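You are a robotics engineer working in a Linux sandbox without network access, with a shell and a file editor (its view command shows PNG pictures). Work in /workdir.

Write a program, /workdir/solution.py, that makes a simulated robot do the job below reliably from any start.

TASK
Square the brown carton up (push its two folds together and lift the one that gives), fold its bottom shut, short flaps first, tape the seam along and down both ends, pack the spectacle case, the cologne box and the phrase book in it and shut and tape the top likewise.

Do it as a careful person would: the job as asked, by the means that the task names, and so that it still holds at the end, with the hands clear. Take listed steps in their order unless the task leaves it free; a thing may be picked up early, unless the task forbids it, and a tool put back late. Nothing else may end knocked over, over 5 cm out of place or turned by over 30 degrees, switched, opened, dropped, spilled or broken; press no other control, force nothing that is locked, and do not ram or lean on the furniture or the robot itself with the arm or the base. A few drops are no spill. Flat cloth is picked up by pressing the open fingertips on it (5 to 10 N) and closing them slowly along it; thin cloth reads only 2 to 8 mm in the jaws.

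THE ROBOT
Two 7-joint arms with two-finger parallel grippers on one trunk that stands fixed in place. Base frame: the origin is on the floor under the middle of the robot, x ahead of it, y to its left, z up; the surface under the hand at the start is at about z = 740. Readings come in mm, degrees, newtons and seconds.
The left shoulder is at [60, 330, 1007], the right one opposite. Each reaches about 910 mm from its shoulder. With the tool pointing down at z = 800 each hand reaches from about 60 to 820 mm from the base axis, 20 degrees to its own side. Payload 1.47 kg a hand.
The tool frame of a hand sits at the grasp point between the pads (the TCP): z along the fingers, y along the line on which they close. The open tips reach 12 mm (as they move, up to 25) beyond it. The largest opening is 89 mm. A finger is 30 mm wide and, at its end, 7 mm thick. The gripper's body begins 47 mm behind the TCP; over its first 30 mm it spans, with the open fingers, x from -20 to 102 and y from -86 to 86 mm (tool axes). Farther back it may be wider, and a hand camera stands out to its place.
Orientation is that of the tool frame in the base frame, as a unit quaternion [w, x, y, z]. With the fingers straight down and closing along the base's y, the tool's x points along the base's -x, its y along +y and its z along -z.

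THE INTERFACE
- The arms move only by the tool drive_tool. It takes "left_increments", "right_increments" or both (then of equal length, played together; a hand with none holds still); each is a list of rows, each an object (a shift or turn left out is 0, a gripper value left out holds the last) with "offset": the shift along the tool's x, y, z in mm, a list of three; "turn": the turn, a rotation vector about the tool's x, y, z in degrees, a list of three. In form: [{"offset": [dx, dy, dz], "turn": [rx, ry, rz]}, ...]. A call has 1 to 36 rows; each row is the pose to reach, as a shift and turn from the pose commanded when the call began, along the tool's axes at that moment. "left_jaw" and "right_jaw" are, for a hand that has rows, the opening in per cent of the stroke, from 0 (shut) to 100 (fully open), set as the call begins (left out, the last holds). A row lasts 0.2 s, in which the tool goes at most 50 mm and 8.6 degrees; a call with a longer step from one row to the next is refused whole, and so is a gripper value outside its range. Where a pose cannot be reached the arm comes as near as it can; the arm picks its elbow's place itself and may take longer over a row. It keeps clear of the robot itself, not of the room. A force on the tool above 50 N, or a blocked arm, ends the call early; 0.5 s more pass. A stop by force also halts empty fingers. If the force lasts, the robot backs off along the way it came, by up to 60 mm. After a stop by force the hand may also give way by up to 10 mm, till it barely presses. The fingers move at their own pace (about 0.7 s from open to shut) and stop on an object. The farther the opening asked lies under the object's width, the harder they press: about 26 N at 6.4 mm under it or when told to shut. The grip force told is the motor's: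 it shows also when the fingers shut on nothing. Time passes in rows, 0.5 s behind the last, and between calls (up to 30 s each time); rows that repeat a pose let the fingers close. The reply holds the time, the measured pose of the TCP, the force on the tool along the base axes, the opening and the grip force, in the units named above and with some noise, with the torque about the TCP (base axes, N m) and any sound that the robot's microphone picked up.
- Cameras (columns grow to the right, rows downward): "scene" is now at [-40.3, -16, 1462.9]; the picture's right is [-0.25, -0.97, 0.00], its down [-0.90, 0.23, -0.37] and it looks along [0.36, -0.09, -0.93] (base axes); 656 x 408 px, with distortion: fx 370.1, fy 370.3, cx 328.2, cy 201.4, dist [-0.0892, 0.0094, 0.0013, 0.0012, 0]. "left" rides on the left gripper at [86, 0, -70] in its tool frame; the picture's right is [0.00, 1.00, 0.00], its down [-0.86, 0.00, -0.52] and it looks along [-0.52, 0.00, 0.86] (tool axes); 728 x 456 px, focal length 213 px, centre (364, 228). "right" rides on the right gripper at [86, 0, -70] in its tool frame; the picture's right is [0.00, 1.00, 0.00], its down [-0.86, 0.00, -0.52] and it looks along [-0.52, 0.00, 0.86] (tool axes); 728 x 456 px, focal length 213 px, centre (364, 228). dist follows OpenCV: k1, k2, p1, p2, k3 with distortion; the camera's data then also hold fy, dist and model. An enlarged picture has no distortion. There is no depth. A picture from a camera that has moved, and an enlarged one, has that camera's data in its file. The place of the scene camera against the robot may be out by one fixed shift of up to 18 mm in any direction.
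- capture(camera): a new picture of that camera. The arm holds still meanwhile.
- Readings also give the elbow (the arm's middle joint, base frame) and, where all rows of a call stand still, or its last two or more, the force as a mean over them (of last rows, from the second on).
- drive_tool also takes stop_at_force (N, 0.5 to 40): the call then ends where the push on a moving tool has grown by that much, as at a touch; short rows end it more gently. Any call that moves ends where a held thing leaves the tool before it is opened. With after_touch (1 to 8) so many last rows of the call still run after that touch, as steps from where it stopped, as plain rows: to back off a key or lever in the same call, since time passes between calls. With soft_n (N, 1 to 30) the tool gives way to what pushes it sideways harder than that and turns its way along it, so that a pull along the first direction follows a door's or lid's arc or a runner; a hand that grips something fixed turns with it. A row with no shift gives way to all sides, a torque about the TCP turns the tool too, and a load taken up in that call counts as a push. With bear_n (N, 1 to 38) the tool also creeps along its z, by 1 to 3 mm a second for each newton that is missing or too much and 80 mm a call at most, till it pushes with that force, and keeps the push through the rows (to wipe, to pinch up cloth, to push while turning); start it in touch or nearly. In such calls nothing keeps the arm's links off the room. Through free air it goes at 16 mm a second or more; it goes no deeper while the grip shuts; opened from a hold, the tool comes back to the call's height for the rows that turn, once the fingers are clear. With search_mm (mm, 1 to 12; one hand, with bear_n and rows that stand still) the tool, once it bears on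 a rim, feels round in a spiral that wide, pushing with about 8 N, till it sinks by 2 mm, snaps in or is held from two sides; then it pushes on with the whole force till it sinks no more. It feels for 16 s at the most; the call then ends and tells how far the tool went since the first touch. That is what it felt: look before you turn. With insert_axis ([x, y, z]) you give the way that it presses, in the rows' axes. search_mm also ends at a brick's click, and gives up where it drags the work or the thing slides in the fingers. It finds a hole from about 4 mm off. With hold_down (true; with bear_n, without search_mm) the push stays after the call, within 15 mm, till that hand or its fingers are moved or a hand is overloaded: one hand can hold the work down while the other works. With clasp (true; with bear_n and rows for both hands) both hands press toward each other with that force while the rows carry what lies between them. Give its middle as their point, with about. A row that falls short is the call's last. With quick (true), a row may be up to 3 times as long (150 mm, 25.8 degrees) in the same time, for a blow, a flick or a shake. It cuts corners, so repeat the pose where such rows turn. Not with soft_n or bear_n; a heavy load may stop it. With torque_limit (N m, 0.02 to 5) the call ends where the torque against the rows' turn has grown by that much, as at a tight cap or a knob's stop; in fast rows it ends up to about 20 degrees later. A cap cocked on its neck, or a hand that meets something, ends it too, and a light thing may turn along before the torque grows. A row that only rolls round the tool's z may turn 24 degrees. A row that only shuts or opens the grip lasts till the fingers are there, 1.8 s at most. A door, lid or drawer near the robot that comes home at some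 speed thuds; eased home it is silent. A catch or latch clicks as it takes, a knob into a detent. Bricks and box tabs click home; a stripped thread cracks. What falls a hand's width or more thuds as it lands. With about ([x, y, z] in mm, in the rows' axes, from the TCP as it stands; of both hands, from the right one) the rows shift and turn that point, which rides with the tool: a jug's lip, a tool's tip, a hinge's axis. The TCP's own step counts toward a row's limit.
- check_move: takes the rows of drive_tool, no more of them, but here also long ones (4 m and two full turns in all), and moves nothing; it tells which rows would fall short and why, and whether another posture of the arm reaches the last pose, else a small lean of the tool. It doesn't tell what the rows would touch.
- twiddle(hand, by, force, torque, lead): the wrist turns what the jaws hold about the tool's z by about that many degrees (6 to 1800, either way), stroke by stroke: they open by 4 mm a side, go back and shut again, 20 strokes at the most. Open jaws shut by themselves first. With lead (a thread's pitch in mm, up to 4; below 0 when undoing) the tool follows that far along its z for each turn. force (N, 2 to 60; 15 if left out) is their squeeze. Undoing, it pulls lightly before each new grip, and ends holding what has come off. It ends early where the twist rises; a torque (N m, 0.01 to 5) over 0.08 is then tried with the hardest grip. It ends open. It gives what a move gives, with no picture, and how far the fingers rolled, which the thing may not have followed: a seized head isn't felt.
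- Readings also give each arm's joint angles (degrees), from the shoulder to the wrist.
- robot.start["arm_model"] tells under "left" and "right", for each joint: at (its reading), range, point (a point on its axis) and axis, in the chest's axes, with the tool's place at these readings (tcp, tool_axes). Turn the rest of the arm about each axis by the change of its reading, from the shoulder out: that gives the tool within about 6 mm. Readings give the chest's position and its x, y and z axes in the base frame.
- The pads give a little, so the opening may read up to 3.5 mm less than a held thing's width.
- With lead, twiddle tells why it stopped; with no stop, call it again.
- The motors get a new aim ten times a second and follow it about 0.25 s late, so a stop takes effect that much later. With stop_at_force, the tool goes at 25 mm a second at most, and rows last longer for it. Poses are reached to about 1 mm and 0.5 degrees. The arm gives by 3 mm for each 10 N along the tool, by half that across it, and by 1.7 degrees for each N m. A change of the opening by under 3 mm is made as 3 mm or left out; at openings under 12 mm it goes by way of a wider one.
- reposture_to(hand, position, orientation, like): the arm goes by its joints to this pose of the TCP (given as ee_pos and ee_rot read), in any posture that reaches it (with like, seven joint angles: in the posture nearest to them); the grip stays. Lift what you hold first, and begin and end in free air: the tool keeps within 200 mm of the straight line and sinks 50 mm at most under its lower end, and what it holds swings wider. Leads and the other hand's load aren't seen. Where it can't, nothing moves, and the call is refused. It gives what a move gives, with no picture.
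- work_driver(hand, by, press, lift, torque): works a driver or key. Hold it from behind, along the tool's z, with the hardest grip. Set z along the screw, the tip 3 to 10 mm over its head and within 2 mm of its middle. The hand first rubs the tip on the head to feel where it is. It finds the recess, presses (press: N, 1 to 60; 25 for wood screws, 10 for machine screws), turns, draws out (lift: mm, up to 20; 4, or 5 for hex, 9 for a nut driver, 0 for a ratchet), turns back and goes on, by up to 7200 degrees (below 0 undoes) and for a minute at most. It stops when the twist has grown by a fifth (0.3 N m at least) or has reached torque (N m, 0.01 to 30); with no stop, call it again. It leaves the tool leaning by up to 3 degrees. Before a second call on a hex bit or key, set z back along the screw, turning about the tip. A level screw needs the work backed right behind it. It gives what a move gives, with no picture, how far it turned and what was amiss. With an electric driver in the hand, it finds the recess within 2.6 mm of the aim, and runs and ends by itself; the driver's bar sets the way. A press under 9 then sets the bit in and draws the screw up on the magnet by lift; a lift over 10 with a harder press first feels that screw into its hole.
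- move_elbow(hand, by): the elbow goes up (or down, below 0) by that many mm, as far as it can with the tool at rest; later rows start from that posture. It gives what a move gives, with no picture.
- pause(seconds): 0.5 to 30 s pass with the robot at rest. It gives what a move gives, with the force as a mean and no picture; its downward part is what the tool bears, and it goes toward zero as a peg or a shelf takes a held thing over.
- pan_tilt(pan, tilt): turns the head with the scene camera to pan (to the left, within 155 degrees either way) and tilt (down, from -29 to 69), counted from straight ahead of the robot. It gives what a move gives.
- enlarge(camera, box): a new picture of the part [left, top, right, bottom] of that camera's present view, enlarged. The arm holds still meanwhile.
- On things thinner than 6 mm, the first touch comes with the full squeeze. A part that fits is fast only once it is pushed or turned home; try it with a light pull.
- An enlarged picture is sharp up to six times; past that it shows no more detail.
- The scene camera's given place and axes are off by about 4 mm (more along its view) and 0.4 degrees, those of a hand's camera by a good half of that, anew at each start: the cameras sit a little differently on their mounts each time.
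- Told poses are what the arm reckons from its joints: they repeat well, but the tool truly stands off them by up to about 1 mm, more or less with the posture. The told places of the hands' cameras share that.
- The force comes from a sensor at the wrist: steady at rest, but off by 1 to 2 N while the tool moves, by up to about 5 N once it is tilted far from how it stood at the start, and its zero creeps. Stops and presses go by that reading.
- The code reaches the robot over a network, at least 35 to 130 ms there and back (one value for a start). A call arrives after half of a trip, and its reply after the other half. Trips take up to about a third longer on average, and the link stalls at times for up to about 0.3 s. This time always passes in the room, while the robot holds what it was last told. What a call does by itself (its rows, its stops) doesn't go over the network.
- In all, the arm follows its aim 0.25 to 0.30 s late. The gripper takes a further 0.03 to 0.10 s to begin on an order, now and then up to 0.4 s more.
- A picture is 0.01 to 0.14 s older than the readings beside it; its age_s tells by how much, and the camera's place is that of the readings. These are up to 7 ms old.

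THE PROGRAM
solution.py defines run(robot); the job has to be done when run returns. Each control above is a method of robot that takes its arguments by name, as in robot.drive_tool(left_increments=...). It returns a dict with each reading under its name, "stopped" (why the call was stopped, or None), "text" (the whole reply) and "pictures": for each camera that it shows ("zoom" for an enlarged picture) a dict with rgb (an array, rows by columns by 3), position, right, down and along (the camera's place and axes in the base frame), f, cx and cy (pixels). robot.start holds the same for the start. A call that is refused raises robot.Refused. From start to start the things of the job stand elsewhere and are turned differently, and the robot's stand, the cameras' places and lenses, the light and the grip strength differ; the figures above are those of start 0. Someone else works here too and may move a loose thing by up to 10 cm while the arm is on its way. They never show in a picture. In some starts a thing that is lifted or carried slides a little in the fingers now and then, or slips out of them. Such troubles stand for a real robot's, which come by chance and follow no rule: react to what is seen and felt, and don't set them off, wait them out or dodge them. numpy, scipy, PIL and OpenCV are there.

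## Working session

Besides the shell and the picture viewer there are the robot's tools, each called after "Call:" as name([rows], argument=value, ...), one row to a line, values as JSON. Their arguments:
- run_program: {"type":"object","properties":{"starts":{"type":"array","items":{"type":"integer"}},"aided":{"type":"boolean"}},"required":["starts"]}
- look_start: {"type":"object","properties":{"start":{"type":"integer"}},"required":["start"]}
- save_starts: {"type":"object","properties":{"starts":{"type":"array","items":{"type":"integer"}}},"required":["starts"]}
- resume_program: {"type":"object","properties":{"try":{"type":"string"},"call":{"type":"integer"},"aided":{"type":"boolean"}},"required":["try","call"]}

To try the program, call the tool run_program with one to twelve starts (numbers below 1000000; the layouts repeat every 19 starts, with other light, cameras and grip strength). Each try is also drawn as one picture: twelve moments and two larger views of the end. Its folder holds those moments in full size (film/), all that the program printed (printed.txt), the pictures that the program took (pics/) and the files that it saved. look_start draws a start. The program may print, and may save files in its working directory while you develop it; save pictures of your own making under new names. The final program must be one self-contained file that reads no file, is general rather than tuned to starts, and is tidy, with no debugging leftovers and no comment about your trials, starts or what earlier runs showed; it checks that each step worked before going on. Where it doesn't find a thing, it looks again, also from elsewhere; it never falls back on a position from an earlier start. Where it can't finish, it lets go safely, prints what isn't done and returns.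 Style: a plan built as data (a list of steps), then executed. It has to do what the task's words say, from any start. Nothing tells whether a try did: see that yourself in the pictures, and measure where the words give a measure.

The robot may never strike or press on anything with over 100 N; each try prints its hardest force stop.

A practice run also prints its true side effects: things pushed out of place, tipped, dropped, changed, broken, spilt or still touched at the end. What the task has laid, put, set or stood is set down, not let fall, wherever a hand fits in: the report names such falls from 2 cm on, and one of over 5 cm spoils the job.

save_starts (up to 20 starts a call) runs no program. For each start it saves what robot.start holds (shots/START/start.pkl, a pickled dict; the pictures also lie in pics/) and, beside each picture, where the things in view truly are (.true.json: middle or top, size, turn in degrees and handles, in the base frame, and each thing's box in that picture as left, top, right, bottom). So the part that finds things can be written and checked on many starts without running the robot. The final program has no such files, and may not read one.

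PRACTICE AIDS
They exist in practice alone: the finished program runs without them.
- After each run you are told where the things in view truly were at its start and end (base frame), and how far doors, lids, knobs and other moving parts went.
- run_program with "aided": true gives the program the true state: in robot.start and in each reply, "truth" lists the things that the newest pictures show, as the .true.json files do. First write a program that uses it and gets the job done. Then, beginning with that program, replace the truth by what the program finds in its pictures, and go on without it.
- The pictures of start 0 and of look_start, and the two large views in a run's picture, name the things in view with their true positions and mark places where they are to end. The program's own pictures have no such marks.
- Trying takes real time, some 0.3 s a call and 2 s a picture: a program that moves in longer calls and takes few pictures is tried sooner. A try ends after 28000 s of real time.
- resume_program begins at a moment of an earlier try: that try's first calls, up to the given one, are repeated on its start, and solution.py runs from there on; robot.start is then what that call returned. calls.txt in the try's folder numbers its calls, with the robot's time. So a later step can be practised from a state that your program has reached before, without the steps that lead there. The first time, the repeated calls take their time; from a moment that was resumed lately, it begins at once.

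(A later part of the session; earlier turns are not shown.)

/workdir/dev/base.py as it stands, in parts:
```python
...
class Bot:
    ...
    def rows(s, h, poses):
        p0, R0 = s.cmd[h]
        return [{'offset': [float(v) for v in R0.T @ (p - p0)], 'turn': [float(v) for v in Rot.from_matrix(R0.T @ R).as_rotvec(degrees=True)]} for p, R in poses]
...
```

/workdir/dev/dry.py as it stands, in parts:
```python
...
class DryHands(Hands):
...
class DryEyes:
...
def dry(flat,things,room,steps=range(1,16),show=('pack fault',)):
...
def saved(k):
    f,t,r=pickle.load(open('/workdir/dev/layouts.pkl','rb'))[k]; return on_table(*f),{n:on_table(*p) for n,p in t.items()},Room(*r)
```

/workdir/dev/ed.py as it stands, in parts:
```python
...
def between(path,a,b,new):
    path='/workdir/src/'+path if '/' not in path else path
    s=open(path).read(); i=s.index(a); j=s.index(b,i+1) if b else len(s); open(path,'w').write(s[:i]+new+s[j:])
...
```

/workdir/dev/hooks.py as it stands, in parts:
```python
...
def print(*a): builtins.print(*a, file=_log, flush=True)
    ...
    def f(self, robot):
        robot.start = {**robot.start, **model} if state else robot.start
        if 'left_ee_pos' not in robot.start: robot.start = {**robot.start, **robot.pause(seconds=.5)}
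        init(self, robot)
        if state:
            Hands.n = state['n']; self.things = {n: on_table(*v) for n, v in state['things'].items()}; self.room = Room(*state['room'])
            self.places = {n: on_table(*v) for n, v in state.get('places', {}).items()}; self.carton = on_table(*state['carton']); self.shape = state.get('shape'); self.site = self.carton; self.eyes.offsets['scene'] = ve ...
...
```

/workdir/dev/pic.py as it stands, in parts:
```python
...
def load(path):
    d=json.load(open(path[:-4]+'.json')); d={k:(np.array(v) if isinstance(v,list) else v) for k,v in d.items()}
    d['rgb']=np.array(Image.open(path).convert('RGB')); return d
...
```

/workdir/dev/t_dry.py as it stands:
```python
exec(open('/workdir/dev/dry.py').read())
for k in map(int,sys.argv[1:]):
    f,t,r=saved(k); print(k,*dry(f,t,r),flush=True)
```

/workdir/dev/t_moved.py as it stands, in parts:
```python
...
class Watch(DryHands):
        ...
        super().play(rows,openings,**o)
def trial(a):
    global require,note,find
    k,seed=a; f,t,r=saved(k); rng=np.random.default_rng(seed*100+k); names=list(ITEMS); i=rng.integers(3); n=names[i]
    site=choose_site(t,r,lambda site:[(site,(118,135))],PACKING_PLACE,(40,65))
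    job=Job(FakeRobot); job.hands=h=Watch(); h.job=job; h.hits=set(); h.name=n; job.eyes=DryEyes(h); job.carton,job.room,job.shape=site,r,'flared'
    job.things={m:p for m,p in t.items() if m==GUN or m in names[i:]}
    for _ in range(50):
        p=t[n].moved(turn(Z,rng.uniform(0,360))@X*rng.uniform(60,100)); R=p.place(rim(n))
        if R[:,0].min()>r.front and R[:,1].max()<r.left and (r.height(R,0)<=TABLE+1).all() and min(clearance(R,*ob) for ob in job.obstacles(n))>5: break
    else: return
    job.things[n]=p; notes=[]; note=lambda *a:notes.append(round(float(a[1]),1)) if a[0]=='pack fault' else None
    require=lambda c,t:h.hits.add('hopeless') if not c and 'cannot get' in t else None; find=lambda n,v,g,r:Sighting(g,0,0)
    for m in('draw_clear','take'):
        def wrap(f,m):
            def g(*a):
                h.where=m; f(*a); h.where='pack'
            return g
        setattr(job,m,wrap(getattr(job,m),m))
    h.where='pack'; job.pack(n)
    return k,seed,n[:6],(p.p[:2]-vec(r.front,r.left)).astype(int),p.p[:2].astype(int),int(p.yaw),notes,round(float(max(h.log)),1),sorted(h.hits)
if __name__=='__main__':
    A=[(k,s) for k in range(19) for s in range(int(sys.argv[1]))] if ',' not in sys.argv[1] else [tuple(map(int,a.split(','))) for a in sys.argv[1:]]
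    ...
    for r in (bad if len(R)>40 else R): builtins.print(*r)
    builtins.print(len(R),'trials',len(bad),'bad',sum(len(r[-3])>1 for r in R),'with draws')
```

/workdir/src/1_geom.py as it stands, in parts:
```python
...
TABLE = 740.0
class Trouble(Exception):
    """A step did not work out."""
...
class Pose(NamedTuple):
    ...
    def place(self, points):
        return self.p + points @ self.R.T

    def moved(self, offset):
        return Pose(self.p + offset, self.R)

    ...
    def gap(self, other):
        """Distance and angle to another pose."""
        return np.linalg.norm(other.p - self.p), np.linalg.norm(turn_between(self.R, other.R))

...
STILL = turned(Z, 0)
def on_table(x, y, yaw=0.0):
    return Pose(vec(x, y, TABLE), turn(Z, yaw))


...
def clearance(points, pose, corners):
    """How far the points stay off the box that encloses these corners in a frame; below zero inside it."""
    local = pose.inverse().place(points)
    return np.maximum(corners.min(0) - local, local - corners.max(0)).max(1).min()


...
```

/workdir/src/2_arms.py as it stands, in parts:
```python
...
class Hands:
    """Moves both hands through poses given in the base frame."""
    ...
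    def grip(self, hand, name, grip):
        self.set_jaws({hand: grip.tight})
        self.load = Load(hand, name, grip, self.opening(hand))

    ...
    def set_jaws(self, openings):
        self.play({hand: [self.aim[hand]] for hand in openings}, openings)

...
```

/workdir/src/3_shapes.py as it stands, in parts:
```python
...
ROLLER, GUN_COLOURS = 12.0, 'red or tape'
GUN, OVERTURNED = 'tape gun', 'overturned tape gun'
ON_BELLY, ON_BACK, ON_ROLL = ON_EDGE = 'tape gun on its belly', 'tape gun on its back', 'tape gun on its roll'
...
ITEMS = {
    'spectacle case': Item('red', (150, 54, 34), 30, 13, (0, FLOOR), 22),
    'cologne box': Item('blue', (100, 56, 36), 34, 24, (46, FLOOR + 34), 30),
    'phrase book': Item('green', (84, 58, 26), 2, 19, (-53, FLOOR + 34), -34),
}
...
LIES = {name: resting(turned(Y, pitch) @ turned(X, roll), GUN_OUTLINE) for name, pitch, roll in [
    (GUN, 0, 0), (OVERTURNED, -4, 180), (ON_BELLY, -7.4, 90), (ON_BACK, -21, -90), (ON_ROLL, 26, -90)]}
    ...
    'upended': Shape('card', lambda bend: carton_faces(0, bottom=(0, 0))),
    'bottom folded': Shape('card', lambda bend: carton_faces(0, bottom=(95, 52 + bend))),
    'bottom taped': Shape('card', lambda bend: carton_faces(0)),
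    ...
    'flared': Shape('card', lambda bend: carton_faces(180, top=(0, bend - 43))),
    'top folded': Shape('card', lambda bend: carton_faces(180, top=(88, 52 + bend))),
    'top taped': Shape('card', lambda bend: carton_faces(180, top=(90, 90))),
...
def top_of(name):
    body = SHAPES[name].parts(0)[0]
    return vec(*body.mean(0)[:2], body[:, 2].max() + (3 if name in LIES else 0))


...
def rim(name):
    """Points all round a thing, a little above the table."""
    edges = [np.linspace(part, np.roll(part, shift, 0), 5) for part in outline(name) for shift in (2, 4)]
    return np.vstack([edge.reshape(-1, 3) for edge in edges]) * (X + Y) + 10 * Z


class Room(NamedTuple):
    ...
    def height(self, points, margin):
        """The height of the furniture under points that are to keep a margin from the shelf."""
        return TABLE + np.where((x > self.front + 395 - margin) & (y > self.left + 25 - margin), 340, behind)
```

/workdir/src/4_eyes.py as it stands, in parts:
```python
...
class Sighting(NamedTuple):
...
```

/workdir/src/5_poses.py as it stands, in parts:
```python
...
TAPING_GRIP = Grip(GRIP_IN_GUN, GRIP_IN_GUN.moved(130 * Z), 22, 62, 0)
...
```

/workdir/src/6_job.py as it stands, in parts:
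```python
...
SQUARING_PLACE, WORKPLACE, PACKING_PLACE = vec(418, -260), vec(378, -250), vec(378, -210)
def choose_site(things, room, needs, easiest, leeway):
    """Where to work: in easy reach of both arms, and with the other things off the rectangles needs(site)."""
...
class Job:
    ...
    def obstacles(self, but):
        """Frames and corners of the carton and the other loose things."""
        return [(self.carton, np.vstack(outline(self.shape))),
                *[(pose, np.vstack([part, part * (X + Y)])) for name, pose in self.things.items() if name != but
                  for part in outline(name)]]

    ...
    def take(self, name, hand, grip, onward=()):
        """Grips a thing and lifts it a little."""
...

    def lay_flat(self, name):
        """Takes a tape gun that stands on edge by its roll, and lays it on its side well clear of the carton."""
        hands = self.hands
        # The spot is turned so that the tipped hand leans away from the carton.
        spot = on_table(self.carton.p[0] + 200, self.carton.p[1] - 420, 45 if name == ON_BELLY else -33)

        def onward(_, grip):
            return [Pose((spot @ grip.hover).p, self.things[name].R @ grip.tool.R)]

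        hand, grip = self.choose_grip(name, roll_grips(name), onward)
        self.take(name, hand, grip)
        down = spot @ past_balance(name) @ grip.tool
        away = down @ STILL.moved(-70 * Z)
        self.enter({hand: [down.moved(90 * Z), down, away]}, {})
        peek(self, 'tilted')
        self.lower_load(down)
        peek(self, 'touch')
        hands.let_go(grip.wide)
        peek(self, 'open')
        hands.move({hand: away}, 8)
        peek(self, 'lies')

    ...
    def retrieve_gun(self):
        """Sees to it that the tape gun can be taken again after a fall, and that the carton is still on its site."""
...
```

```bash
cd /workdir; dev/do <<'E'
between(S,'    def height(self, points, margin):',None,'''    def height(self, points, margin):
        """The height of the furniture under points that are to keep a margin from its sides."""
        x, y = points[..., 0], points[..., 1]
        leaflet = np.clip(1.7 * (x - self.back), 0, 275) * (abs(self.back_left - 240 - y) < 240 + margin)
        shelf = 340 * (x > self.front + 395 - margin) * (y > self.left + 25 - margin)
        wall = 600 * (x > self.front + 690 - margin)
        return TABLE + np.max([leaflet, shelf, wall], 0)
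''')
sub(S,'''"""The table's edges, and the foot and left end of what leans behind the things; a shelf may stand at the left."""''','''"""The table's edges, and the foot and left end of the leaflet behind the things; a shelf may stand at the left."""''')
E
cat > dev/t_retrieve.py <<'E'
"""kinematic Monte Carlo of retrieving a fallen gun"""
exec(open('/workdir/dev/t_moved.py').read().split('def trial')[0])
def trial(a):
    global require,note,find
    k,seed=a; f,t,r=saved(k); rng=np.random.default_rng(seed*100+k)
    site=choose_site(t,r,lambda site:[(site,(118,135))],WORKPLACE,(40,65)); top=seed%2
    job=Job(FakeRobot); job.hands=h=Watch(); h.job=job; h.hits=set(); job.eyes=DryEyes(h); job.carton=job.site=site; job.room=r; job.shape='top folded' if top else 'bottom folded'
    job.things={m:p for m,p in t.items() if m!=GUN and not top}; job.places={GUN:t[GUN]}
    n=str(rng.choice(list(LIES),p=[.35,.4,.12,.1,.03]))
    for _ in range(500):
        p=on_table(rng.normal(530,130),rng.normal(-620,150) if rng.random()<.65 else rng.normal(-150,200),rng.uniform(-180,180))@STILL.moved(130*X); R=p.place(rim(n))
        if p.place(top_of(n))[0]>r.front+30 and R[:,0].min()>r.front-60 and R[:,1].max()<r.left+30 and (r.height(R,0)<=TABLE+1).all() and min(clearance(R,*ob) for ob in job.obstacles(n))>2: break
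    notes=[]; note=lambda *a:notes.append(round(float(a[1]),1)) if a[0]=='pack fault' else None
    def require(c,t):
        if not c and 'cannot get' in t: raise Trouble(t)
    find=lambda n,v,g,r:Sighting(g,0,0); state=[n,p]; did=[]
    def find_gun():
        job.things={m:q for m,q in job.things.items() if m in ITEMS}; job.things[state[0]]=state[1]; h.name=state[0]; return state[0]
    job.find_gun=find_gun
    def wrap(f,m):
        def g(*a):
            h.where=m; did.append(m[:5]+m[-1]) if m!='take' else 0
            try: f(*a)
            finally: h.where='pack'
            if m=='draw_clear': state[1]=job.things[a[0]]
            if m=='lay_flat': state[:]=GUN,on_table(site.p[0]+200,site.p[1]-420,45 if a[0]==ON_BELLY else -33)@STILL.moved(-40*Y)
            if m=='lay_out': state[:]=GUN,t[GUN]; h.name=GUN
        return g
    for m in('draw_clear','take','lay_flat','lay_out'): setattr(job,m,wrap(getattr(job,m),m))
    h.where='pack'; ok=0
    for attempt in range(3):
        try: job.retrieve_gun(); job.take(GUN,'right',TAPING_GRIP); ok=1; break
        except Trouble as e: did.append('!'); h.load=None
    c=p.place(top_of(n))
    return k,seed,n.replace('tape gun','')[-7:],(c[:2]-site.p[:2]).astype(int),c[:2].astype(int),int(p.yaw),notes,' '.join(did),round(float(max(h.log or [0])),1),ok,sorted(h.hits)
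if __name__=='__main__':
    A=[(k,s) for k in range(19) for s in range(int(sys.argv[1]))] if ',' not in sys.argv[1] else [tuple(map(int,a.split(','))) for a in sys.argv[1:]]
    R=Pool().map(trial,A,1); bad=[r for r in R if r[-1] or not r[-2] or r[-3]>3 or (r[6] and r[6][-1]>3)]
    for r in (bad if len(R)>40 else R): builtins.print(*r)
    builtins.print(len(R),'trials',len(bad),'bad',sum(not r[-2] for r in R),'failed',sum('draw' in r[7] for r in R),'with draws')
E
nproc; time python3 dev/t_retrieve.py 6 2>&1 | cut -c1-190
```

```text
2
2 3 s belly [ 329 -700] [ 709 -960] -68 [103.2, 103.2, 103.2] lay_ft draw_r ! lay_ft draw_r ! lay_ft draw_r ! 0.0 0 []
3 2 s belly [ 475 -484] [ 855 -734] 77 [89.1, 89.1, 89.1] lay_ft draw_r ! lay_ft draw_r ! lay_ft draw_r ! 0.0 0 []
3 3  [ 410 -564] [ 790 -814] -108 [220.7, 220.7, 220.7] lay_ot draw_r ! lay_ot draw_r ! lay_ot draw_r ! 0.0 0 []
3 5 turned  [ 289 -741] [ 669 -991] -43 [6.3, 6.3, 6.3] lay_ot draw_r ! lay_ot draw_r ! lay_ot draw_r ! 0.0 0 []
7 5  [ 325 -503] [ 705 -753] 117 [93.6, 261.5, 6.9] lay_ot draw_r draw_r 6.9 1 []
114 trials 5 bad 4 failed 26 with draws
real	2m1.854s
user	3m56.794s
sys	0m1.193s
```

```bash
cd /workdir; cat > /tmp/t10.py <<'E'
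exec(open('/workdir/dev/dry.py').read())
import builtins
_p=DryHands.play; D=[0]
def play(s,rows,openings=None,**o):
    if s.load and s.load.name==GUN and 'right' in rows:
        w=[s.aim['right']]+rows['right']; d=sum(a.gap(b)[0] for a,b in zip(w,w[1:])); D[0]+=d
        if d>1: builtins.print(int(D[0]),w[-1].p.astype(int),end=' | ')
    _p(s,rows,openings,**o)
DryHands.play=play
dry(*saved(3),steps=range(1,6))
E
python3 /tmp/t10.py
```

```text
45 [ 395 -569  816] | 438 [ 395 -569 1210] | 491 [ 372 -396 1210] | 566 [ 372 -396 1135] | 902 [ 372  -60 1135] | 934 [ 383  -55 1105] | 998 [ 383  -95 1061] | 1030 [ 383  -95 1093] | 1052 [ 383  -95 1115] | 1076 [ 383 -119 1116] | 1092 [ 383 -135 1116] | 1446 [ 383 -477 1055] | 1504 [ 383 -522 1041] | 1536 [ 383 -522 1009] | 1616 [ 383 -454 1045] | 1764 [ 372 -396 1135] | 1891 [ 372 -450 1210] | 2200 [ 395 -569  901] | 2316 [ 395 -569  785] | 2346 [ 395 -569  755] | 
```

```bash
cd /workdir; cat > dev/x_drop2.py <<'E'
import random
_play = Hands.play; _rng = random.Random(); BUDGET = {}
_co = carry_out
def carry_out(job, step):
    BUDGET.clear()
    if step.title.startswith('tape the'): BUDGET['gun'] = _rng.uniform(60, 2250)
    if step.title.startswith('pack') and _rng.random() < 0.5: BUDGET['item'] = _rng.uniform(40, 700)
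    return _co(job, step)
def _play2(self, rows, openings=None, **options):
    load = self.load; kind = load and ('gun' if load.name == GUN else 'item' if load.name in ITEMS else None)
    if kind in BUDGET and load.hand in rows and load.first_seen:
        way = [self.aim[load.hand]] + rows[load.hand]
        for i, (a, b) in enumerate(zip(way, way[1:])):
            BUDGET[kind] -= a.gap(b)[0]
            if BUDGET[kind] < 0:
                del BUDGET[kind]
                _play(self, {h: r[:i + 1] for h, r in rows.items()}, openings, **options)
                print('INJECT', load.name, 'at', self.aim[load.hand].p.astype(int), 'call', Hands.n + 2)
                self.set_jaws({load.hand: load.opening + 7}); self.set_jaws({load.hand: load.grip.tight})
                return _play(self, {h: r[i:] for h, r in rows.items()}, None, **options)
    return _play(self, rows, openings, **options)
Hands.play = _play2
E
python3 dev/t_dry.py 0 1 7 18; dev/build quiet extra=dev/x_drop2.py
```

```text
0 [ 380. -210.] [1638.   178.6] [0.16, 0.43, 0.04, 0.76, 0.0, 0.41, 0.71, 0.12, 0.1, 0.09, 0.08, 0.36, 0.77, 0.0, 0.17] [0.08, 0.04, 0.08]
1 [ 380. -200.] [1784.9  178.6] [0.16, 1.13, 0.07, 0.78, 0.0, 0.6, 0.82, 0.12, 0.16, 0.12, 0.06, 0.45, 0.76, 0.0, 0.16] [0.1, 0.12, 0.06]
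7 [ 380. -220.] [1562.   178.6] [0.21, 0.44, 0.04, 0.65, 0.0, 0.44, 0.64, 0.12, 0.1, 0.09, 0.09, 0.34, 0.65, 0.0, 0.17] [0.1, 0.05, 0.09]
18 [ 370. -210.] [1423.  222.] [0.16, 0.44, 0.05, 0.65, 0.0, 0.48, 0.78, 0.12, 0.1, 0.09, 0.13, 0.44, 0.65, 0.0, 0.16] [0.1, 0.03, 18.31, 0.13]
```

Call:
run_program(starts=[173,174,175,176,177,178,179,180], aided=true)

```text
start 173: the program ran to its end; ended at 1163 s after 743 calls; force stops 0; side effects: lost gun on the floor; lost carton back top is still touched; lost carton front top is still touched; picture: runs/085_start173/film.png
truly, at the start (base frame, mm): brown carton middle [458.0, -249.0, 742.0], turned -92.0 degrees; spectacle case middle [412.0, 34.0, 757.0], turned -180.0 degrees; brown carton inside top [416.0, -247.0, 813.0], turned -92.0 degrees; cologne box middle [402.0, -61.0, 758.0], turned -86.0 degrees; phrase book middle [602.0, 9.0, 753.0], turned 153.0 degrees; brown carton back wall middle [452.0, -388.0, 751.0], turned to 178.0 degrees (shut 90.0, open 0.0); brown carton back top flap middle [536.0, -392.0, 751.0], turned to 0.0 degrees (shut 90.0, open 0.0); brown carton back bottom flap middle [368.0, -385.0, 751.0], turned to 0.0 degrees (shut 90.0, open 0.0); red tape gun middle [587.0, -620.0, 769.0], turned -5.0 degrees; brown carton front top flap middle [541.0, -252.0, 742.0], turned to 0.0 degrees (shut 90.0, open 0.0); brown carton left wall middle [459.0, -213.0, 748.0], turned to 2.0 degrees (shut 90.0, open 0.0); brown carton front bottom flap middle [374.0, -245.0, 742.0], turned to 0.0 degrees (shut 90.0, open 0.0); brown carton left bottom flap middle [379.0, -210.0, 748.0], turned to 0.0 degrees (shut 90.0, open 0.0); brown carton left top flap middle [539.0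, -217.0, 748.0], turned to 0.0 degrees (shut 90.0, open 0.0); carton leaflet middle [799.0, -283.0, 873.0], turned -84.0 degrees; grey paperback book middle [780.0, 270.0, 1055.0], turned -84.0 degrees
truly, at the end (base frame, mm): brown carton middle [179.0, -93.0, 859.0], turned -167.0 degrees; spectacle case middle [412.0, 34.0, 757.0], turned -180.0 degrees; brown carton inside top [195.0, -163.0, 901.0], turned -167.0 degrees; cologne box middle [402.0, -61.0, 758.0], turned -86.0 degrees; phrase book middle [602.0, 9.0, 753.0], turned 153.0 degrees; brown carton back bottom flap middle [199.0, -207.0, 929.0], turned to 52.7 degrees (shut 90.0, open 0.0); brown carton back wall middle [205.0, -234.0, 859.0], turned to 92.8 degrees (shut 90.0, open 0.0); brown carton right bottom flap middle [123.0, -181.0, 901.0], turned to 93.8 degrees (shut 90.0, open 0.0)
truly, parts that move: brown carton back wall turns from 90 (shut) to 0 (open) degrees: 178 at the start, 53.3 to 178 on the way, 92.8 at the end; brown carton back top flap turns from 90 (shut) to 0 (open) degrees: 0 at the start, 0 to 4.3 on the way, 0.2 at the end; brown carton back bottom flap turns from 90 (shut) to 0 (open) degrees: 0 at the start, 0 to 90.4 on the way, 52.7 at the end; brown carton front top flap turns from 90 (shut) to 0 (open) degrees: 0 at the start, -1.3 to 1.5 on the way, 0.8 at the end; brown carton left wall turns from 90 (shut) to 0 (open) degrees: 2 at the start, 2 to 126.7 on the way, 87.2 at the end; brown carton front bottom flap turns from 90 (shut) to 0 (open) degrees: 0 at the start, 0 to 88.1 on the way, 51.1 at the end; brown carton left bottom flap turns from 90 (shut) to 0 (open) degrees: 0 at the start, 0 to 162.7 on the way, 95.3 at the end; brown carton left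 top flap turns from 90 (shut) to 0 (open) degrees: 0 at the start, 0 to 0 on the way, 0 at the end

start 174: the program ran to its end; ended at 1114 s after 627 calls; force stops 0; side effects: lost case on the floor; picture: runs/085_start174/film.png
truly, at the start (base frame, mm): brown carton middle [379.0, -158.0, 742.0], turned -101.0 degrees; spectacle case middle [364.0, 185.0, 757.0], turned -34.0 degrees; brown carton inside top [337.0, -150.0, 813.0], turned -101.0 degrees; cologne box middle [506.0, 60.0, 758.0], turned -98.0 degrees; phrase book middle [618.0, 166.0, 753.0], turned 23.0 degrees; brown carton front top flap middle [461.0, -175.0, 742.0], turned to 0.0 degrees (shut 90.0, open 0.0); brown carton back top flap middle [433.0, -312.0, 751.0], turned to 0.0 degrees (shut 90.0, open 0.0); brown carton left top flap middle [464.0, -140.0, 748.0], turned to 0.0 degrees (shut 90.0, open 0.0); brown carton left wall middle [386.0, -124.0, 748.0], turned to 2.0 degrees (shut 90.0, open 0.0); brown carton back wall middle [351.0, -295.0, 751.0], turned to 178.0 degrees (shut 90.0, open 0.0); carton leaflet middle [765.0, -123.0, 873.0], turned -85.0 degrees; brown carton left bottom flap middle [307.0, -108.0, 748.0], turned to 0.0 degrees (shut 90.0, open 0.0); brown carton front bottom flap middle [297.0, -142.0, 742.0], turned to 0.0 degrees (shut 90.0, open 0.0); brown carton back bottom flap middle [269.0, -279.0, 751.0], turned to 0.0 degrees (shut 90.0, open 0.0); red tape gun middle [446.0, -539.0, 769.0], turned 15.0 degrees
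truly, at the end (base frame, mm): brown carton middle [454.0, -204.0, 790.0], turned -88.0 degrees; spectacle case middle [217.0, 614.0, 17.0], turned -41.0 degrees; brown carton inside top [382.0, -206.0, 748.0], turned -88.0 degrees; cologne box middle [506.0, 60.0, 758.0], turned -98.0 degrees; phrase book middle [618.0, 166.0, 753.0], turned 23.0 degrees; brown carton right top flap middle [386.0, -316.0, 870.0], turned to -0.0 degrees (shut 90.0, open 0.0); brown carton back top flap middle [287.0, -216.0, 864.0], turned to -42.8 degrees (shut 90.0, open 0.0); red tape gun middle [446.0, -540.0, 769.0], turned 15.0 degrees; brown carton right wall middle [386.0, -316.0, 790.0], turned to 87.3 degrees (shut 90.0, open 0.0)
truly, parts that move: brown carton front top flap turns from 90 (shut) to 0 (open) degrees: 0 at the start, -87.6 to 1 on the way, -43.6 at the end; brown carton back top flap turns from 90 (shut) to 0 (open) degrees: 0 at the start, -85.6 to 3.3 on the way, -42.8 at the end; brown carton left top flap turns from 90 (shut) to 0 (open) degrees: 0 at the start, 0 to 0 on the way, 0 at the end; brown carton left wall turns from 90 (shut) to 0 (open) degrees: 2 at the start, 2 to 126.9 on the way, 87.3 at the end; brown carton back wall turns from 90 (shut) to 0 (open) degrees: 178 at the start, 53.1 to 178 on the way, 92.7 at the end; brown carton left bottom flap turns from 90 (shut) to 0 (open) degrees: 0 at the start, 0 to 162.3 on the way, 91.4 at the end; brown carton front bottom flap turns from 90 (shut) to 0 (open) degrees: 0 at the start, 0 to 90.5 on the way, 90.4 at the end; brown carton back bottom flap turns from 90 (shut) to 0 (open) degrees: 0 at the start, 0 to 90.5 on the way, 90.4 at the end

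start 175: the program ran to its end; ended at 711 s after 421 calls; force stops 0; side effects: lost carton front top is still touched; picture: runs/085_start175/film.png
truly, at the start (base frame, mm): brown carton middle [440.0, -253.0, 742.0], turned -77.0 degrees; spectacle case middle [382.0, 56.0, 757.0], turned 19.0 degrees; brown carton inside top [399.0, -262.0, 813.0], turned -77.0 degrees; cologne box middle [426.0, -73.0, 758.0], turned 81.0 degrees; phrase book middle [561.0, -3.0, 753.0], turned 91.0 degrees; brown carton left top flap middle [509.0, -200.0, 748.0], turned to 0.0 degrees (shut 90.0, open 0.0); brown carton left wall middle [431.0, -218.0, 748.0], turned to 2.0 degrees (shut 90.0, open 0.0); brown carton back bottom flap middle [391.0, -408.0, 751.0], turned to 0.0 degrees (shut 90.0, open 0.0); brown carton back wall middle [472.0, -389.0, 751.0], turned to 178.0 degrees (shut 90.0, open 0.0); brown carton front top flap middle [521.0, -233.0, 742.0], turned to 0.0 degrees (shut 90.0, open 0.0); brown carton left bottom flap middle [354.0, -237.0, 748.0], turned to 0.0 degrees (shut 90.0, open 0.0); brown carton back top flap middle [554.0, -369.0, 751.0], turned to 0.0 degrees (shut 90.0, open 0.0); red tape gun middle [481.0, -596.0, 769.0], turned 34.0 degrees; brown carton front bottom flap middle [358.0, -272.0, 742.0], turned to 0.0 degrees (shut 90.0, open 0.0); grey paperback book middle [730.0, 270.0, 1055.0], turned -84.0 degrees; front half of the grey paperback book middle [730.0, 270.0, 1064.0], turned to -0.0 degrees (shut 0.0, open 180.0)
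truly, at the end (base frame, mm): brown carton middle [171.0, -290.0, 859.0], turned -41.0 degrees; spectacle case middle [382.0, 56.0, 757.0], turned 19.0 degrees; brown carton inside top [218.0, -236.0, 901.0], turned -41.0 degrees; cologne box middle [426.0, -72.0, 758.0], turned 83.0 degrees; phrase book middle [561.0, -3.0, 753.0], turned 91.0 degrees; brown carton front bottom flap middle [189.0, -269.0, 929.0], turned to 52.3 degrees (shut 90.0, open 0.0); brown carton right bottom flap middle [275.0, -283.0, 901.0], turned to 92.9 degrees (shut 90.0, open 0.0); brown carton right wall middle [301.0, -308.0, 859.0], turned to 87.2 degrees (shut 90.0, open 0.0); brown carton back bottom flap middle [251.0, -207.0, 929.0], turned to 52.9 degrees (shut 90.0, open 0.0); brown carton left bottom flap middle [165.0, -192.0, 898.0], turned to 97.7 degrees (shut 90.0, open 0.0); brown carton right top flap middle [301.0, -308.0, 779.0], turned to 0.0 degrees (shut 90.0, open 0.0); brown carton front top flap middle [171.0, -290.0, 775.0], turned to 0.7 degrees (shut 90.0, open 0.0); brown carton back wall middle [269.0, -186.0, 859.0], turned to 92.8 degrees (shut 90.0, open 0.0)
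truly, parts that move: brown carton left top flap turns from 90 (shut) to 0 (open) degrees: 0 at the start, 0 to 0 on the way, -0 at the end; brown carton left wall turns from 90 (shut) to 0 (open) degrees: 2 at the start, 2 to 127.2 on the way, 87.2 at the end; brown carton back bottom flap turns from 90 (shut) to 0 (open) degrees: 0 at the start, 0 to 90.4 on the way, 52.9 at the end; brown carton back wall turns from 90 (shut) to 0 (open) degrees: 178 at the start, 52.8 to 178 on the way, 92.8 at the end; brown carton front top flap turns from 90 (shut) to 0 (open) degrees: 0 at the start, -0.2 to 0.7 on the way, 0.7 at the end; brown carton left bottom flap turns from 90 (shut) to 0 (open) degrees: 0 at the start, 0 to 164.7 on the way, 97.7 at the end; brown carton back top flap turns from 90 (shut) to 0 (open) degrees: 0 at the start, 0 to 0.9 on the way, 0.5 at the end; brown carton front bottom flap turns from 90 (shut) to 0 (open) degrees: 0 at the start, 0 to 89.9 on the way, 52.3 at the end

start 176: the program ran to its end; ended at 656 s after 341 calls; force stops 0; side effects: none; picture: runs/085_start176/film.png
truly, at the start (base frame, mm): brown carton middle [478.0, -163.0, 742.0], turned -102.0 degrees; spectacle case middle [456.0, 157.0, 757.0], turned 7.0 degrees; brown carton inside top [436.0, -154.0, 813.0], turned -102.0 degrees; cologne box middle [421.0, 33.0, 758.0], turned 18.0 degrees; phrase book middle [576.0, 36.0, 753.0], turned -139.0 degrees; brown carton back wall middle [448.0, -300.0, 751.0], turned to 178.0 degrees (shut 90.0, open 0.0); brown carton back top flap middle [530.0, -318.0, 751.0], turned to 0.0 degrees (shut 90.0, open 0.0); brown carton back bottom flap middle [366.0, -282.0, 751.0], turned to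 0.0 degrees (shut 90.0, open 0.0); brown carton front top flap middle [560.0, -181.0, 742.0], turned to 0.0 degrees (shut 90.0, open 0.0); brown carton left wall middle [485.0, -129.0, 748.0], turned to 2.0 degrees (shut 90.0, open 0.0); brown carton left top flap middle [563.0, -146.0, 748.0], turned to 0.0 degrees (shut 90.0, open 0.0); brown carton front bottom flap middle [396.0, -145.0, 742.0], turned to 0.0 degrees (shut 90.0, open 0.0); brown carton left bottom flap middle [407.0, -112.0, 748.0], turned to 0.0 degrees (shut 90.0, open 0.0); red tape gun middle [398.0, -566.0, 769.0], turned 10.0 degrees; grey paperback book middle [730.0, 370.0, 1055.0], turned -84.0 degrees; front half of the grey paperback book middle [730.0, 370.0, 1064.0], turned to -0.0 degrees (shut 0.0, open 180.0)
truly, at the end (base frame, mm): brown carton middle [385.0, -248.0, 885.0], turned -90.0 degrees; spectacle case middle [456.0, 157.0, 757.0], turned 7.0 degrees; cologne box middle [328.0, 56.0, 758.0], turned 19.0 degrees; phrase book middle [576.0, 36.0, 753.0], turned -139.0 degrees; brown carton right top flap middle [306.0, -359.0, 814.0], turned to -0.0 degrees (shut 90.0, open 0.0); brown carton front top flap middle [301.0, -249.0, 885.0], turned to 0.1 degrees (shut 90.0, open 0.0); brown carton right wall middle [386.0, -358.0, 813.0], turned to 87.3 degrees (shut 90.0, open 0.0); red tape gun middle [398.0, -565.0, 769.0], turned 11.0 degrees; brown carton right bottom flap middle [427.0, -322.0, 812.0], turned to 95.0 degrees (shut 90.0, open 0.0)
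truly, parts that move: brown carton back wall turns from 90 (shut) to 0 (open) degrees: 178 at the start, 52.8 to 178 on the way, 92.7 at the end; brown carton back top flap turns from 90 (shut) to 0 (open) degrees: 0 at the start, -0.1 to 3.4 on the way, 0.9 at the end; brown carton back bottom flap turns from 90 (shut) to 0 (open) degrees: 0 at the start, 0 to 90.5 on the way, 90.5 at the end; brown carton front top flap turns from 90 (shut) to 0 (open) degrees: 0 at the start, -1.1 to 0.9 on the way, 0.1 at the end; brown carton left wall turns from 90 (shut) to 0 (open) degrees: 2 at the start, 2 to 127.2 on the way, 87.3 at the end; brown carton left top flap turns from 90 (shut) to 0 (open) degrees: 0 at the start, 0 to 0 on the way, 0 at the end; brown carton front bottom flap turns from 90 (shut) to 0 (open) degrees: 0 at the start, 0 to 90.5 on the way, 90.4 at the end; brown carton left bottom flap turns from 90 (shut) to 0 (open) degrees: 0 at the start, 0 to 162.8 on the way, 94.3 at the end

start 177: the program ran to its end; ended at 1134 s after 610 calls; force stops 0; side effects: none; picture: runs/085_start177/film.png
truly, at the start (base frame, mm): brown carton middle [523.0, -201.0, 742.0], turned -89.0 degrees; spectacle case middle [407.0, 57.0, 757.0], turned 166.0 degrees; brown carton inside top [481.0, -201.0, 813.0], turned -89.0 degrees; cologne box middle [552.0, 103.0, 758.0], turned 152.0 degrees; phrase book middle [676.0, -10.0, 753.0], turned 25.0 degrees; brown carton left bottom flap middle [443.0, -167.0, 748.0], turned to 0.0 degrees (shut 90.0, open 0.0); brown carton front bottom flap middle [440.0, -202.0, 742.0], turned to 0.0 degrees (shut 90.0, open 0.0); brown carton back bottom flap middle [441.0, -342.0, 751.0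], turned to 0.0 degrees (shut 90.0, open 0.0); brown carton left wall middle [523.0, -166.0, 748.0], turned to 2.0 degrees (shut 90.0, open 0.0); brown carton back wall middle [525.0, -341.0, 751.0], turned to 178.0 degrees (shut 90.0, open 0.0); brown carton left top flap middle [603.0, -165.0, 748.0], turned to 0.0 degrees (shut 90.0, open 0.0); brown carton front top flap middle [607.0, -200.0, 742.0], turned to 0.0 degrees (shut 90.0, open 0.0); brown carton back top flap middle [609.0, -340.0, 751.0], turned to 0.0 degrees (shut 90.0, open 0.0)
truly, at the end (base frame, mm): brown carton middle [449.0, -205.0, 790.0], turned -88.0 degrees; brown carton right top flap middle [378.0, -281.0, 834.0], turned to 90.0 degrees (shut 90.0, open 0.0); brown carton right wall middle [380.0, -317.0, 790.0], turned to 87.3 degrees (shut 90.0, open 0.0)
truly, parts that move: brown carton left bottom flap turns from 90 (shut) to 0 (open) degrees: 0 at the start, 0 to 163.3 on the way, 89.7 at the end; brown carton front bottom flap turns from 90 (shut) to 0 (open) degrees: 0 at the start, 0 to 90.5 on the way, 90.1 at the end; brown carton back bottom flap turns from 90 (shut) to 0 (open) degrees: 0 at the start, 0 to 90.5 on the way, 90.1 at the end; brown carton left wall turns from 90 (shut) to 0 (open) degrees: 2 at the start, 2 to 127.1 on the way, 87.3 at the end; brown carton back wall turns from 90 (shut) to 0 (open) degrees: 178 at the start, 52.9 to 178 on the way, 92.7 at the end; brown carton left top flap turns from 90 (shut) to 0 (open) degrees: 0 at the start, 0 to 102.6 on the way, 90 at the end; brown carton front top flap turns from 90 (shut) to 0 (open) degrees: 0 at the start, -86.7 to 90.3 on the way, 90.3 at the end; brown carton back top flap turns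 from 90 (shut) to 0 (open) degrees: 0 at the start, -84.5 to 90.3 on the way, 90.3 at the end

start 178: the program ran to its end; ended at 1181 s after 645 calls; force stops 0; side effects: lost cologne was dropped, not set down; picture: runs/085_start178/film.png
truly, at the start (base frame, mm): brown carton middle [408.0, -192.0, 742.0], turned -62.0 degrees; spectacle case middle [301.0, 98.0, 757.0], turned -162.0 degrees; brown carton inside top [371.0, -211.0, 813.0], turned -62.0 degrees; cologne box middle [316.0, -11.0, 758.0], turned -103.0 degrees; phrase book middle [562.0, 38.0, 753.0], turned 49.0 degrees; brown carton back bottom flap middle [400.0, -354.0, 751.0], turned to 0.0 degrees (shut 90.0, open 0.0); brown carton back wall middle [474.0, -315.0, 751.0], turned to 178.0 degrees (shut 90.0, open 0.0); brown carton left top flap middle [462.0, -123.0, 748.0], turned to 0.0 degrees (shut 90.0, open 0.0); brown carton front bottom flap middle [334.0, -231.0, 742.0], turned to 0.0 degrees (shut 90.0, open 0.0); brown carton left bottom flap middle [321.0, -198.0, 748.0], turned to 0.0 degrees (shut 90.0, open 0.0); brown carton left wall middle [392.0, -161.0, 748.0], turned to 2.0 degrees (shut 90.0, open 0.0); brown carton front top flap middle [482.0, -152.0, 742.0], turned to 0.0 degrees (shut 90.0, open 0.0); brown carton back top flap middle [548.0, -275.0, 751.0], turned to 0.0 degrees (shut 90.0, open 0.0); grey paperback book middle [730.0, 320.0, 1055.0], turned -84.0 degrees; front half of the grey paperback book middle [730.0, 320.0, 1064.0], turned to -0.0 degrees (shut 0.0, open 180.0); cover of the grey paperback book middle [730.0, 320.0, 1069.0], turned to -0.0 degrees (shut 0.0, open 180.0)
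truly, at the end (base frame, mm): brown carton middle [466.0, -217.0, 790.0], turned -88.0 degrees; brown carton right top flap middle [396.0, -294.0, 834.0], turned to 90.0 degrees (shut 90.0, open 0.0); brown carton right wall middle [399.0, -330.0, 790.0], turned to 87.3 degrees (shut 90.0, open 0.0); brown carton back top flap middle [359.0, -228.0, 838.0], turned to 90.3 degrees (shut 90.0, open 0.0)
truly, parts that move: brown carton back bottom flap turns from 90 (shut) to 0 (open) degrees: 0 at the start, -0.7 to 90.5 on the way, 90.1 at the end; brown carton back wall turns from 90 (shut) to 0 (open) degrees: 178 at the start, 53.2 to 178 on the way, 92.7 at the end; brown carton left top flap turns from 90 (shut) to 0 (open) degrees: 0 at the start, 0 to 102.8 on the way, 90 at the end; brown carton front bottom flap turns from 90 (shut) to 0 (open) degrees: 0 at the start, -0.5 to 90.5 on the way, 90.1 at the end; brown carton left bottom flap turns from 90 (shut) to 0 (open) degrees: 0 at the start, 0 to 162.6 on the way, 89.8 at the end; brown carton left wall turns from 90 (shut) to 0 (open) degrees: 2 at the start, 2 to 126.8 on the way, 87.3 at the end; brown carton front top flap turns from 90 (shut) to 0 (open) degrees: 0 at the start, -86.5 to 90.3 on the way, 90.3 at the end; brown carton back top flap turns from 90 (shut) to 0 (open) degrees: 0 at the start, -86.7 to 90.3 on the way, 90.3 at the end

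start 179: the program ran to its end; ended at 1285 s after 684 calls; force stops 0; side effects: none; picture: runs/085_start179/film.png
truly, at the start (base frame, mm): brown carton middle [383.0, -134.0, 742.0], turned -81.0 degrees; spectacle case middle [286.0, 146.0, 757.0], turned -161.0 degrees; brown carton inside top [341.0, -140.0, 813.0], turned -81.0 degrees; cologne box middle [453.0, 92.0, 758.0], turned -124.0 degrees; phrase book middle [572.0, 122.0, 753.0], turned -6.0 degrees; brown carton back top flap middle [487.0, -259.0, 751.0], turned to 0.0 degrees (shut 90.0, open 0.0); brown carton back wall middle [404.0, -272.0, 751.0], turned to 178.0 degrees (shut 90.0, open 0.0); brown carton back bottom flap middle [321.0, -285.0, 751.0], turned to 0.0 degrees (shut 90.0, open 0.0); brown carton front top flap middle [465.0, -121.0, 742.0], turned to 0.0 degrees (shut 90.0, open 0.0); red tape gun middle [390.0, -501.0, 769.0], turned 18.0 degrees; brown carton left top flap middle [456.0, -87.0, 748.0], turned to 0.0 degrees (shut 90.0, open 0.0); carton leaflet middle [732.0, -258.0, 873.0], turned -98.0 degrees; brown carton left wall middle [377.0, -99.0, 748.0], turned to 2.0 degrees (shut 90.0, open 0.0); brown carton front bottom flap middle [300.0, -146.0, 742.0], turned to 0.0 degrees (shut 90.0, open 0.0); brown carton left bottom flap middle [298.0, -111.0, 748.0], turned to 0.0 degrees (shut 90.0, open 0.0)
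truly, at the end (base frame, mm): brown carton middle [447.0, -243.0, 790.0], turned -96.0 degrees; brown carton right top flap middle [366.0, -309.0, 834.0], turned to 90.0 degrees (shut 90.0, open 0.0); red tape gun middle [390.0, -498.0, 769.0], turned 18.0 degrees; brown carton right wall middle [364.0, -345.0, 790.0], turned to 87.3 degrees (shut 90.0, open 0.0); brown carton back top flap middle [339.0, -238.0, 838.0], turned to 90.3 degrees (shut 90.0, open 0.0)
truly, parts that move: brown carton back top flap turns from 90 (shut) to 0 (open) degrees: 0 at the start, -87.1 to 90.3 on the way, 90.3 at the end; brown carton back wall turns from 90 (shut) to 0 (open) degrees: 178 at the start, 53.5 to 178 on the way, 92.7 at the end; brown carton back bottom flap turns from 90 (shut) to 0 (open) degrees: 0 at the start, 0 to 90.6 on the way, 90 at the end; brown carton front top flap turns from 90 (shut) to 0 (open) degrees: 0 at the start, -86.6 to 90.3 on the way, 90.3 at the end; brown carton left top flap turns from 90 (shut) to 0 (open) degrees: 0 at the start, 0 to 102.7 on the way, 90 at the end; brown carton left wall turns from 90 (shut) to 0 (open) degrees: 2 at the start, 2 to 126.5 on the way, 87.3 at the end; brown carton front bottom flap turns from 90 (shut) to 0 (open) degrees: 0 at the start, 0 to 90.5 on the way, 90.1 at the end; brown carton left bottom flap turns from 90 (shut) to 0 (open) degrees: 0 at the start, 0 to 162.6 on the way, 89.8 at the end

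start 180: the program ran to its end; ended at 1059 s after 591 calls; force stops 0; side effects: none; picture: runs/085_start180/film.png
truly, at the start (base frame, mm): brown carton middle [408.0, -159.0, 742.0], turned -74.0 degrees; spectacle case middle [601.0, 173.0, 757.0], turned -174.0 degrees; brown carton inside top [367.0, -171.0, 813.0], turned -74.0 degrees; cologne box middle [392.0, 52.0, 758.0], turned -174.0 degrees; phrase book middle [548.0, 58.0, 753.0], turned -12.0 degrees; brown carton back wall middle [447.0, -293.0, 751.0], turned to 178.0 degrees (shut 90.0, open 0.0); brown carton back bottom flap middle [367.0, -317.0, 751.0], turned to 0.0 degrees (shut 90.0, open 0.0); brown carton back top flap middle [528.0, -269.0, 751.0], turned to 0.0 degrees (shut 90.0, open 0.0); brown carton front bottom flap middle [327.0, -182.0, 742.0], turned to 0.0 degrees (shut 90.0, open 0.0); red tape gun middle [541.0, -501.0, 769.0], turned 9.0 degrees; brown carton left wall middle [398.0, -125.0, 748.0], turned to 2.0 degrees (shut 90.0, open 0.0); brown carton left bottom flap middle [321.0, -148.0, 748.0], turned to 0.0 degrees (shut 90.0, open 0.0); brown carton front top flap middle [488.0, -135.0, 742.0], turned to 0.0 degrees (shut 90.0, open 0.0); brown carton left top flap middle [475.0, -102.0, 748.0], turned to 0.0 degrees (shut 90.0, open 0.0)
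truly, at the end (base frame, mm): brown carton middle [466.0, -202.0, 790.0], turned -86.0 degrees; brown carton right top flap middle [398.0, -281.0, 834.0], turned to 90.0 degrees (shut 90.0, open 0.0); brown carton right wall middle [401.0, -317.0, 790.0], turned to 87.3 degrees (shut 90.0, open 0.0)
truly, parts that move: brown carton back wall turns from 90 (shut) to 0 (open) degrees: 178 at the start, 53.1 to 178 on the way, 92.7 at the end; brown carton back bottom flap turns from 90 (shut) to 0 (open) degrees: 0 at the start, 0 to 90.4 on the way, 90.1 at the end; brown carton back top flap turns from 90 (shut) to 0 (open) degrees: 0 at the start, -84.8 to 90.3 on the way, 90.1 at the end; brown carton front bottom flap turns from 90 (shut) to 0 (open) degrees: 0 at the start, 0 to 90.5 on the way, 90 at the end; brown carton left wall turns from 90 (shut) to 0 (open) degrees: 2 at the start, 2 to 126.9 on the way, 87.3 at the end; brown carton left bottom flap turns from 90 (shut) to 0 (open) degrees: 0 at the start, 0 to 163.6 on the way, 89.8 at the end; brown carton front top flap turns from 90 (shut) to 0 (open) degrees: 0 at the start, -87.2 to 90.3 on the way, 90.3 at the end; brown carton left top flap turns from 90 (shut) to 0 (open) degrees: 0 at the start, 0 to 102.7 on the way, 90 at the end
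```

```bash
cd /workdir; dev/g 85 14
```

```text
## 173
INJECT tape gun at 375 -387 1135 call 169
 at lay_strip:1525 follow:1183 move:404 set_jaws:414 play:362 check_load:392 call 169
Could not tape the bottom: the tape gun slipped out of the fingers.
 at recover:1701 retrieve_gun:1687 lay_out:1631 move:404 play:362 check_load:392 call 217
Could not tape the bottom: the tape gun slipped out of the fingers.
 at recover:1701 retrieve_gun:1687 lay_out:1631 move:404 play:362 check_load:392 call 388
Could not tape the bottom: the tape gun slipped out of the fingers.
 at recover:1701 retrieve_gun:1687 lay_out:1631 move:404 play:362 check_load:392 call 541
Could not tape the bottom: the tape gun slipped out of the fingers.
 at recover:1701 retrieve_gun:1687 lay_out:1631 move:404 play:362 check_load:392 call 675
Could not tape the bottom: the tape gun slipped out of the fingers.
 at recover:1701 retrieve_gun:1683 lay_flat:1651 choose_grip:1429 draw_clear:1451 reach_for:1465 enter:1113 be
Could not tape the bottom: the right arm has no posture for it.
Not done: tape the bottom; leave the tape gun in its place; lay it on its side; stand it top up; spread the to
## 174
INJECT tape gun at 380 -64 1135 call 171
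 at lay_strip:1525 follow:1183 move:404 set_jaws:414 play:362 check_load:392 call 171
Could not tape the bottom: the tape gun slipped out of the fingers.
 at recover:1701 retrieve_gun:1683 lay_flat:1652 take:1473 reach_for:1466 aim_at:1460 home_in:1168 require:36 
Could not tape the bottom: "tape gun on its back" is not where it was seen.
 at pack:1607 move:404 play:362 check_load:392 call 446
Could not pack the spectacle case: the spectacle case slipped out of the fingers.
 at pack:1606 take:1473 reach_for:1466 aim_at:1460 home_in:1168 require:36 call 481
Could not pack the spectacle case: "spectacle case" is not where it was seen.
 at pack:1606 take:1473 reach_for:1466 aim_at:1460 home_in:1168 require:36 call 516
Could not pack the spectacle case: "spectacle case" is not where it was seen.
 at pack:1606 take:1473 reach_for:1466 aim_at:1460 home_in:1168 require:36 call 551
Could not pack the spectacle case: "spectacle case" is not where it was seen.
 at pack:1606 take:1473 reach_for:1466 aim_at:1460 home_in:1168 require:36 call 586
## 175
INJECT tape gun at 375 -253 1135 call 186
 at lay_strip:1525 follow:1183 move:404 set_jaws:414 play:362 check_load:392 call 186
Could not tape the bottom: the tape gun slipped out of the fingers.
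 at recover:1701 retrieve_gun:1687 lay_out:1629 take:1473 reach_for:1466 aim_at:1460 home_in:1173 call 235
Could not tape the bottom: no steady sight of "overturned tape gun".
 at recover:1701 retrieve_gun:1687 lay_out:1629 take:1473 reach_for:1466 aim_at:1460 home_in:1173 call 280
Could not tape the bottom: no steady sight of "overturned tape gun".
 at recover:1701 retrieve_gun:1687 lay_out:1629 take:1473 reach_for:1466 aim_at:1460 home_in:1173 call 325
Could not tape the bottom: no steady sight of "overturned tape gun".
 at recover:1701 retrieve_gun:1687 lay_out:1629 take:1473 reach_for:1466 aim_at:1460 home_in:1173 call 370
Could not tape the bottom: no steady sight of "overturned tape gun".
 at recover:1701 retrieve_gun:1687 lay_out:1629 take:1473 reach_for:1466 aim_at:1460 home_in:1173 call 415
Could not tape the bottom: no steady sight of "overturned tape gun".
Not done: tape the bottom; leave the tape gun in its place; lay it on its side; stand it top up; spread the to
## 176
INJECT tape gun at 347 -591 1122 call 162
 at lay_strip:1524 enter:1113 begin:497 withdraw:443 move:404 set_jaws:414 play:362 check_load:392 call 162
Could not tape the bottom: the tape gun slipped out of the fingers.
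 at has_become:1219 inspect:1214 enter:1113 begin:497 withdraw:446 call 316
Could not lay it on its side: the hands cannot be withdrawn.
 at recover:1698 back_out:451 withdraw:446 call 319
Could not lay it on its side: the hands cannot be withdrawn.
 at recover:1698 back_out:451 withdraw:446 call 322
Could not lay it on its side: the hands cannot be withdrawn.
 at recover:1698 back_out:451 withdraw:446 call 325
Could not lay it on its side: the hands cannot be withdrawn.
 at recover:1698 back_out:451 withdraw:446 call 328
Could not lay it on its side: the hands cannot be withdrawn.
 at recover:1698 back_out:451 withdraw:446 call 331
## 177
INJECT tape gun at 395 -208 1115 call 207
INJECT phrase book at 448 -163 975 call 393
 at pack:1607 move:404 set_jaws:414 play:362 check_load:392 call 393
Could not pack the phrase book: the phrase book slipped out of the fingers.
INJECT tape gun at 383 -212 1066 call 487
 at lay_strip:1525 follow:1183 move:404 set_jaws:414 play:362 check_load:392 call 487
Could not tape the top: the tape gun slipped out of the fingers.
## 178
INJECT tape gun at 450 -600 1165 call 222
 at put_back:1499 enter:1114 move:404 set_jaws:414 play:362 check_load:392 call 222
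Could not tape the bottom: the tape gun slipped out of the fingers.
INJECT spectacle case at 308 38 975 call 401
 at pack:1607 move:404 set_jaws:414 play:362 check_load:392 call 401
Could not pack the spectacle case: the spectacle case slipped out of the fingers.
INJECT cologne box at 386 -190 960 call 455
 at pack:1609 lower_load:1489 move:404 set_jaws:414 play:362 check_load:392 call 455
Could not pack the cologne box: the cologne box slipped out of the fingers.
INJECT tape gun at 398 -183 1045 call 597
## 179
INJECT tape gun at 373 -295 1105 call 201
INJECT phrase book at 542 82 975 call 388
 at pack:1607 move:404 set_jaws:414 play:362 check_load:392 call 388
Could not pack the phrase book: the phrase book slipped out of the fingers.
INJECT tape gun at 386 -48 991 call 508
 at lay_strip:1534 tape_left_end:1576 press:425 require:36 call 535
Could not tape the top: nothing pushes back where the carton should be.
## 180
INJECT tape gun at 399 -459 1044 call 215
INJECT phrase book at 541 37 914 call 386
 at pack:1607 move:404 set_jaws:414 play:362 check_load:392 call 386
Could not pack the phrase book: the phrase book slipped out of the fingers.
INJECT tape gun at 413 -418 982 call 544
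```

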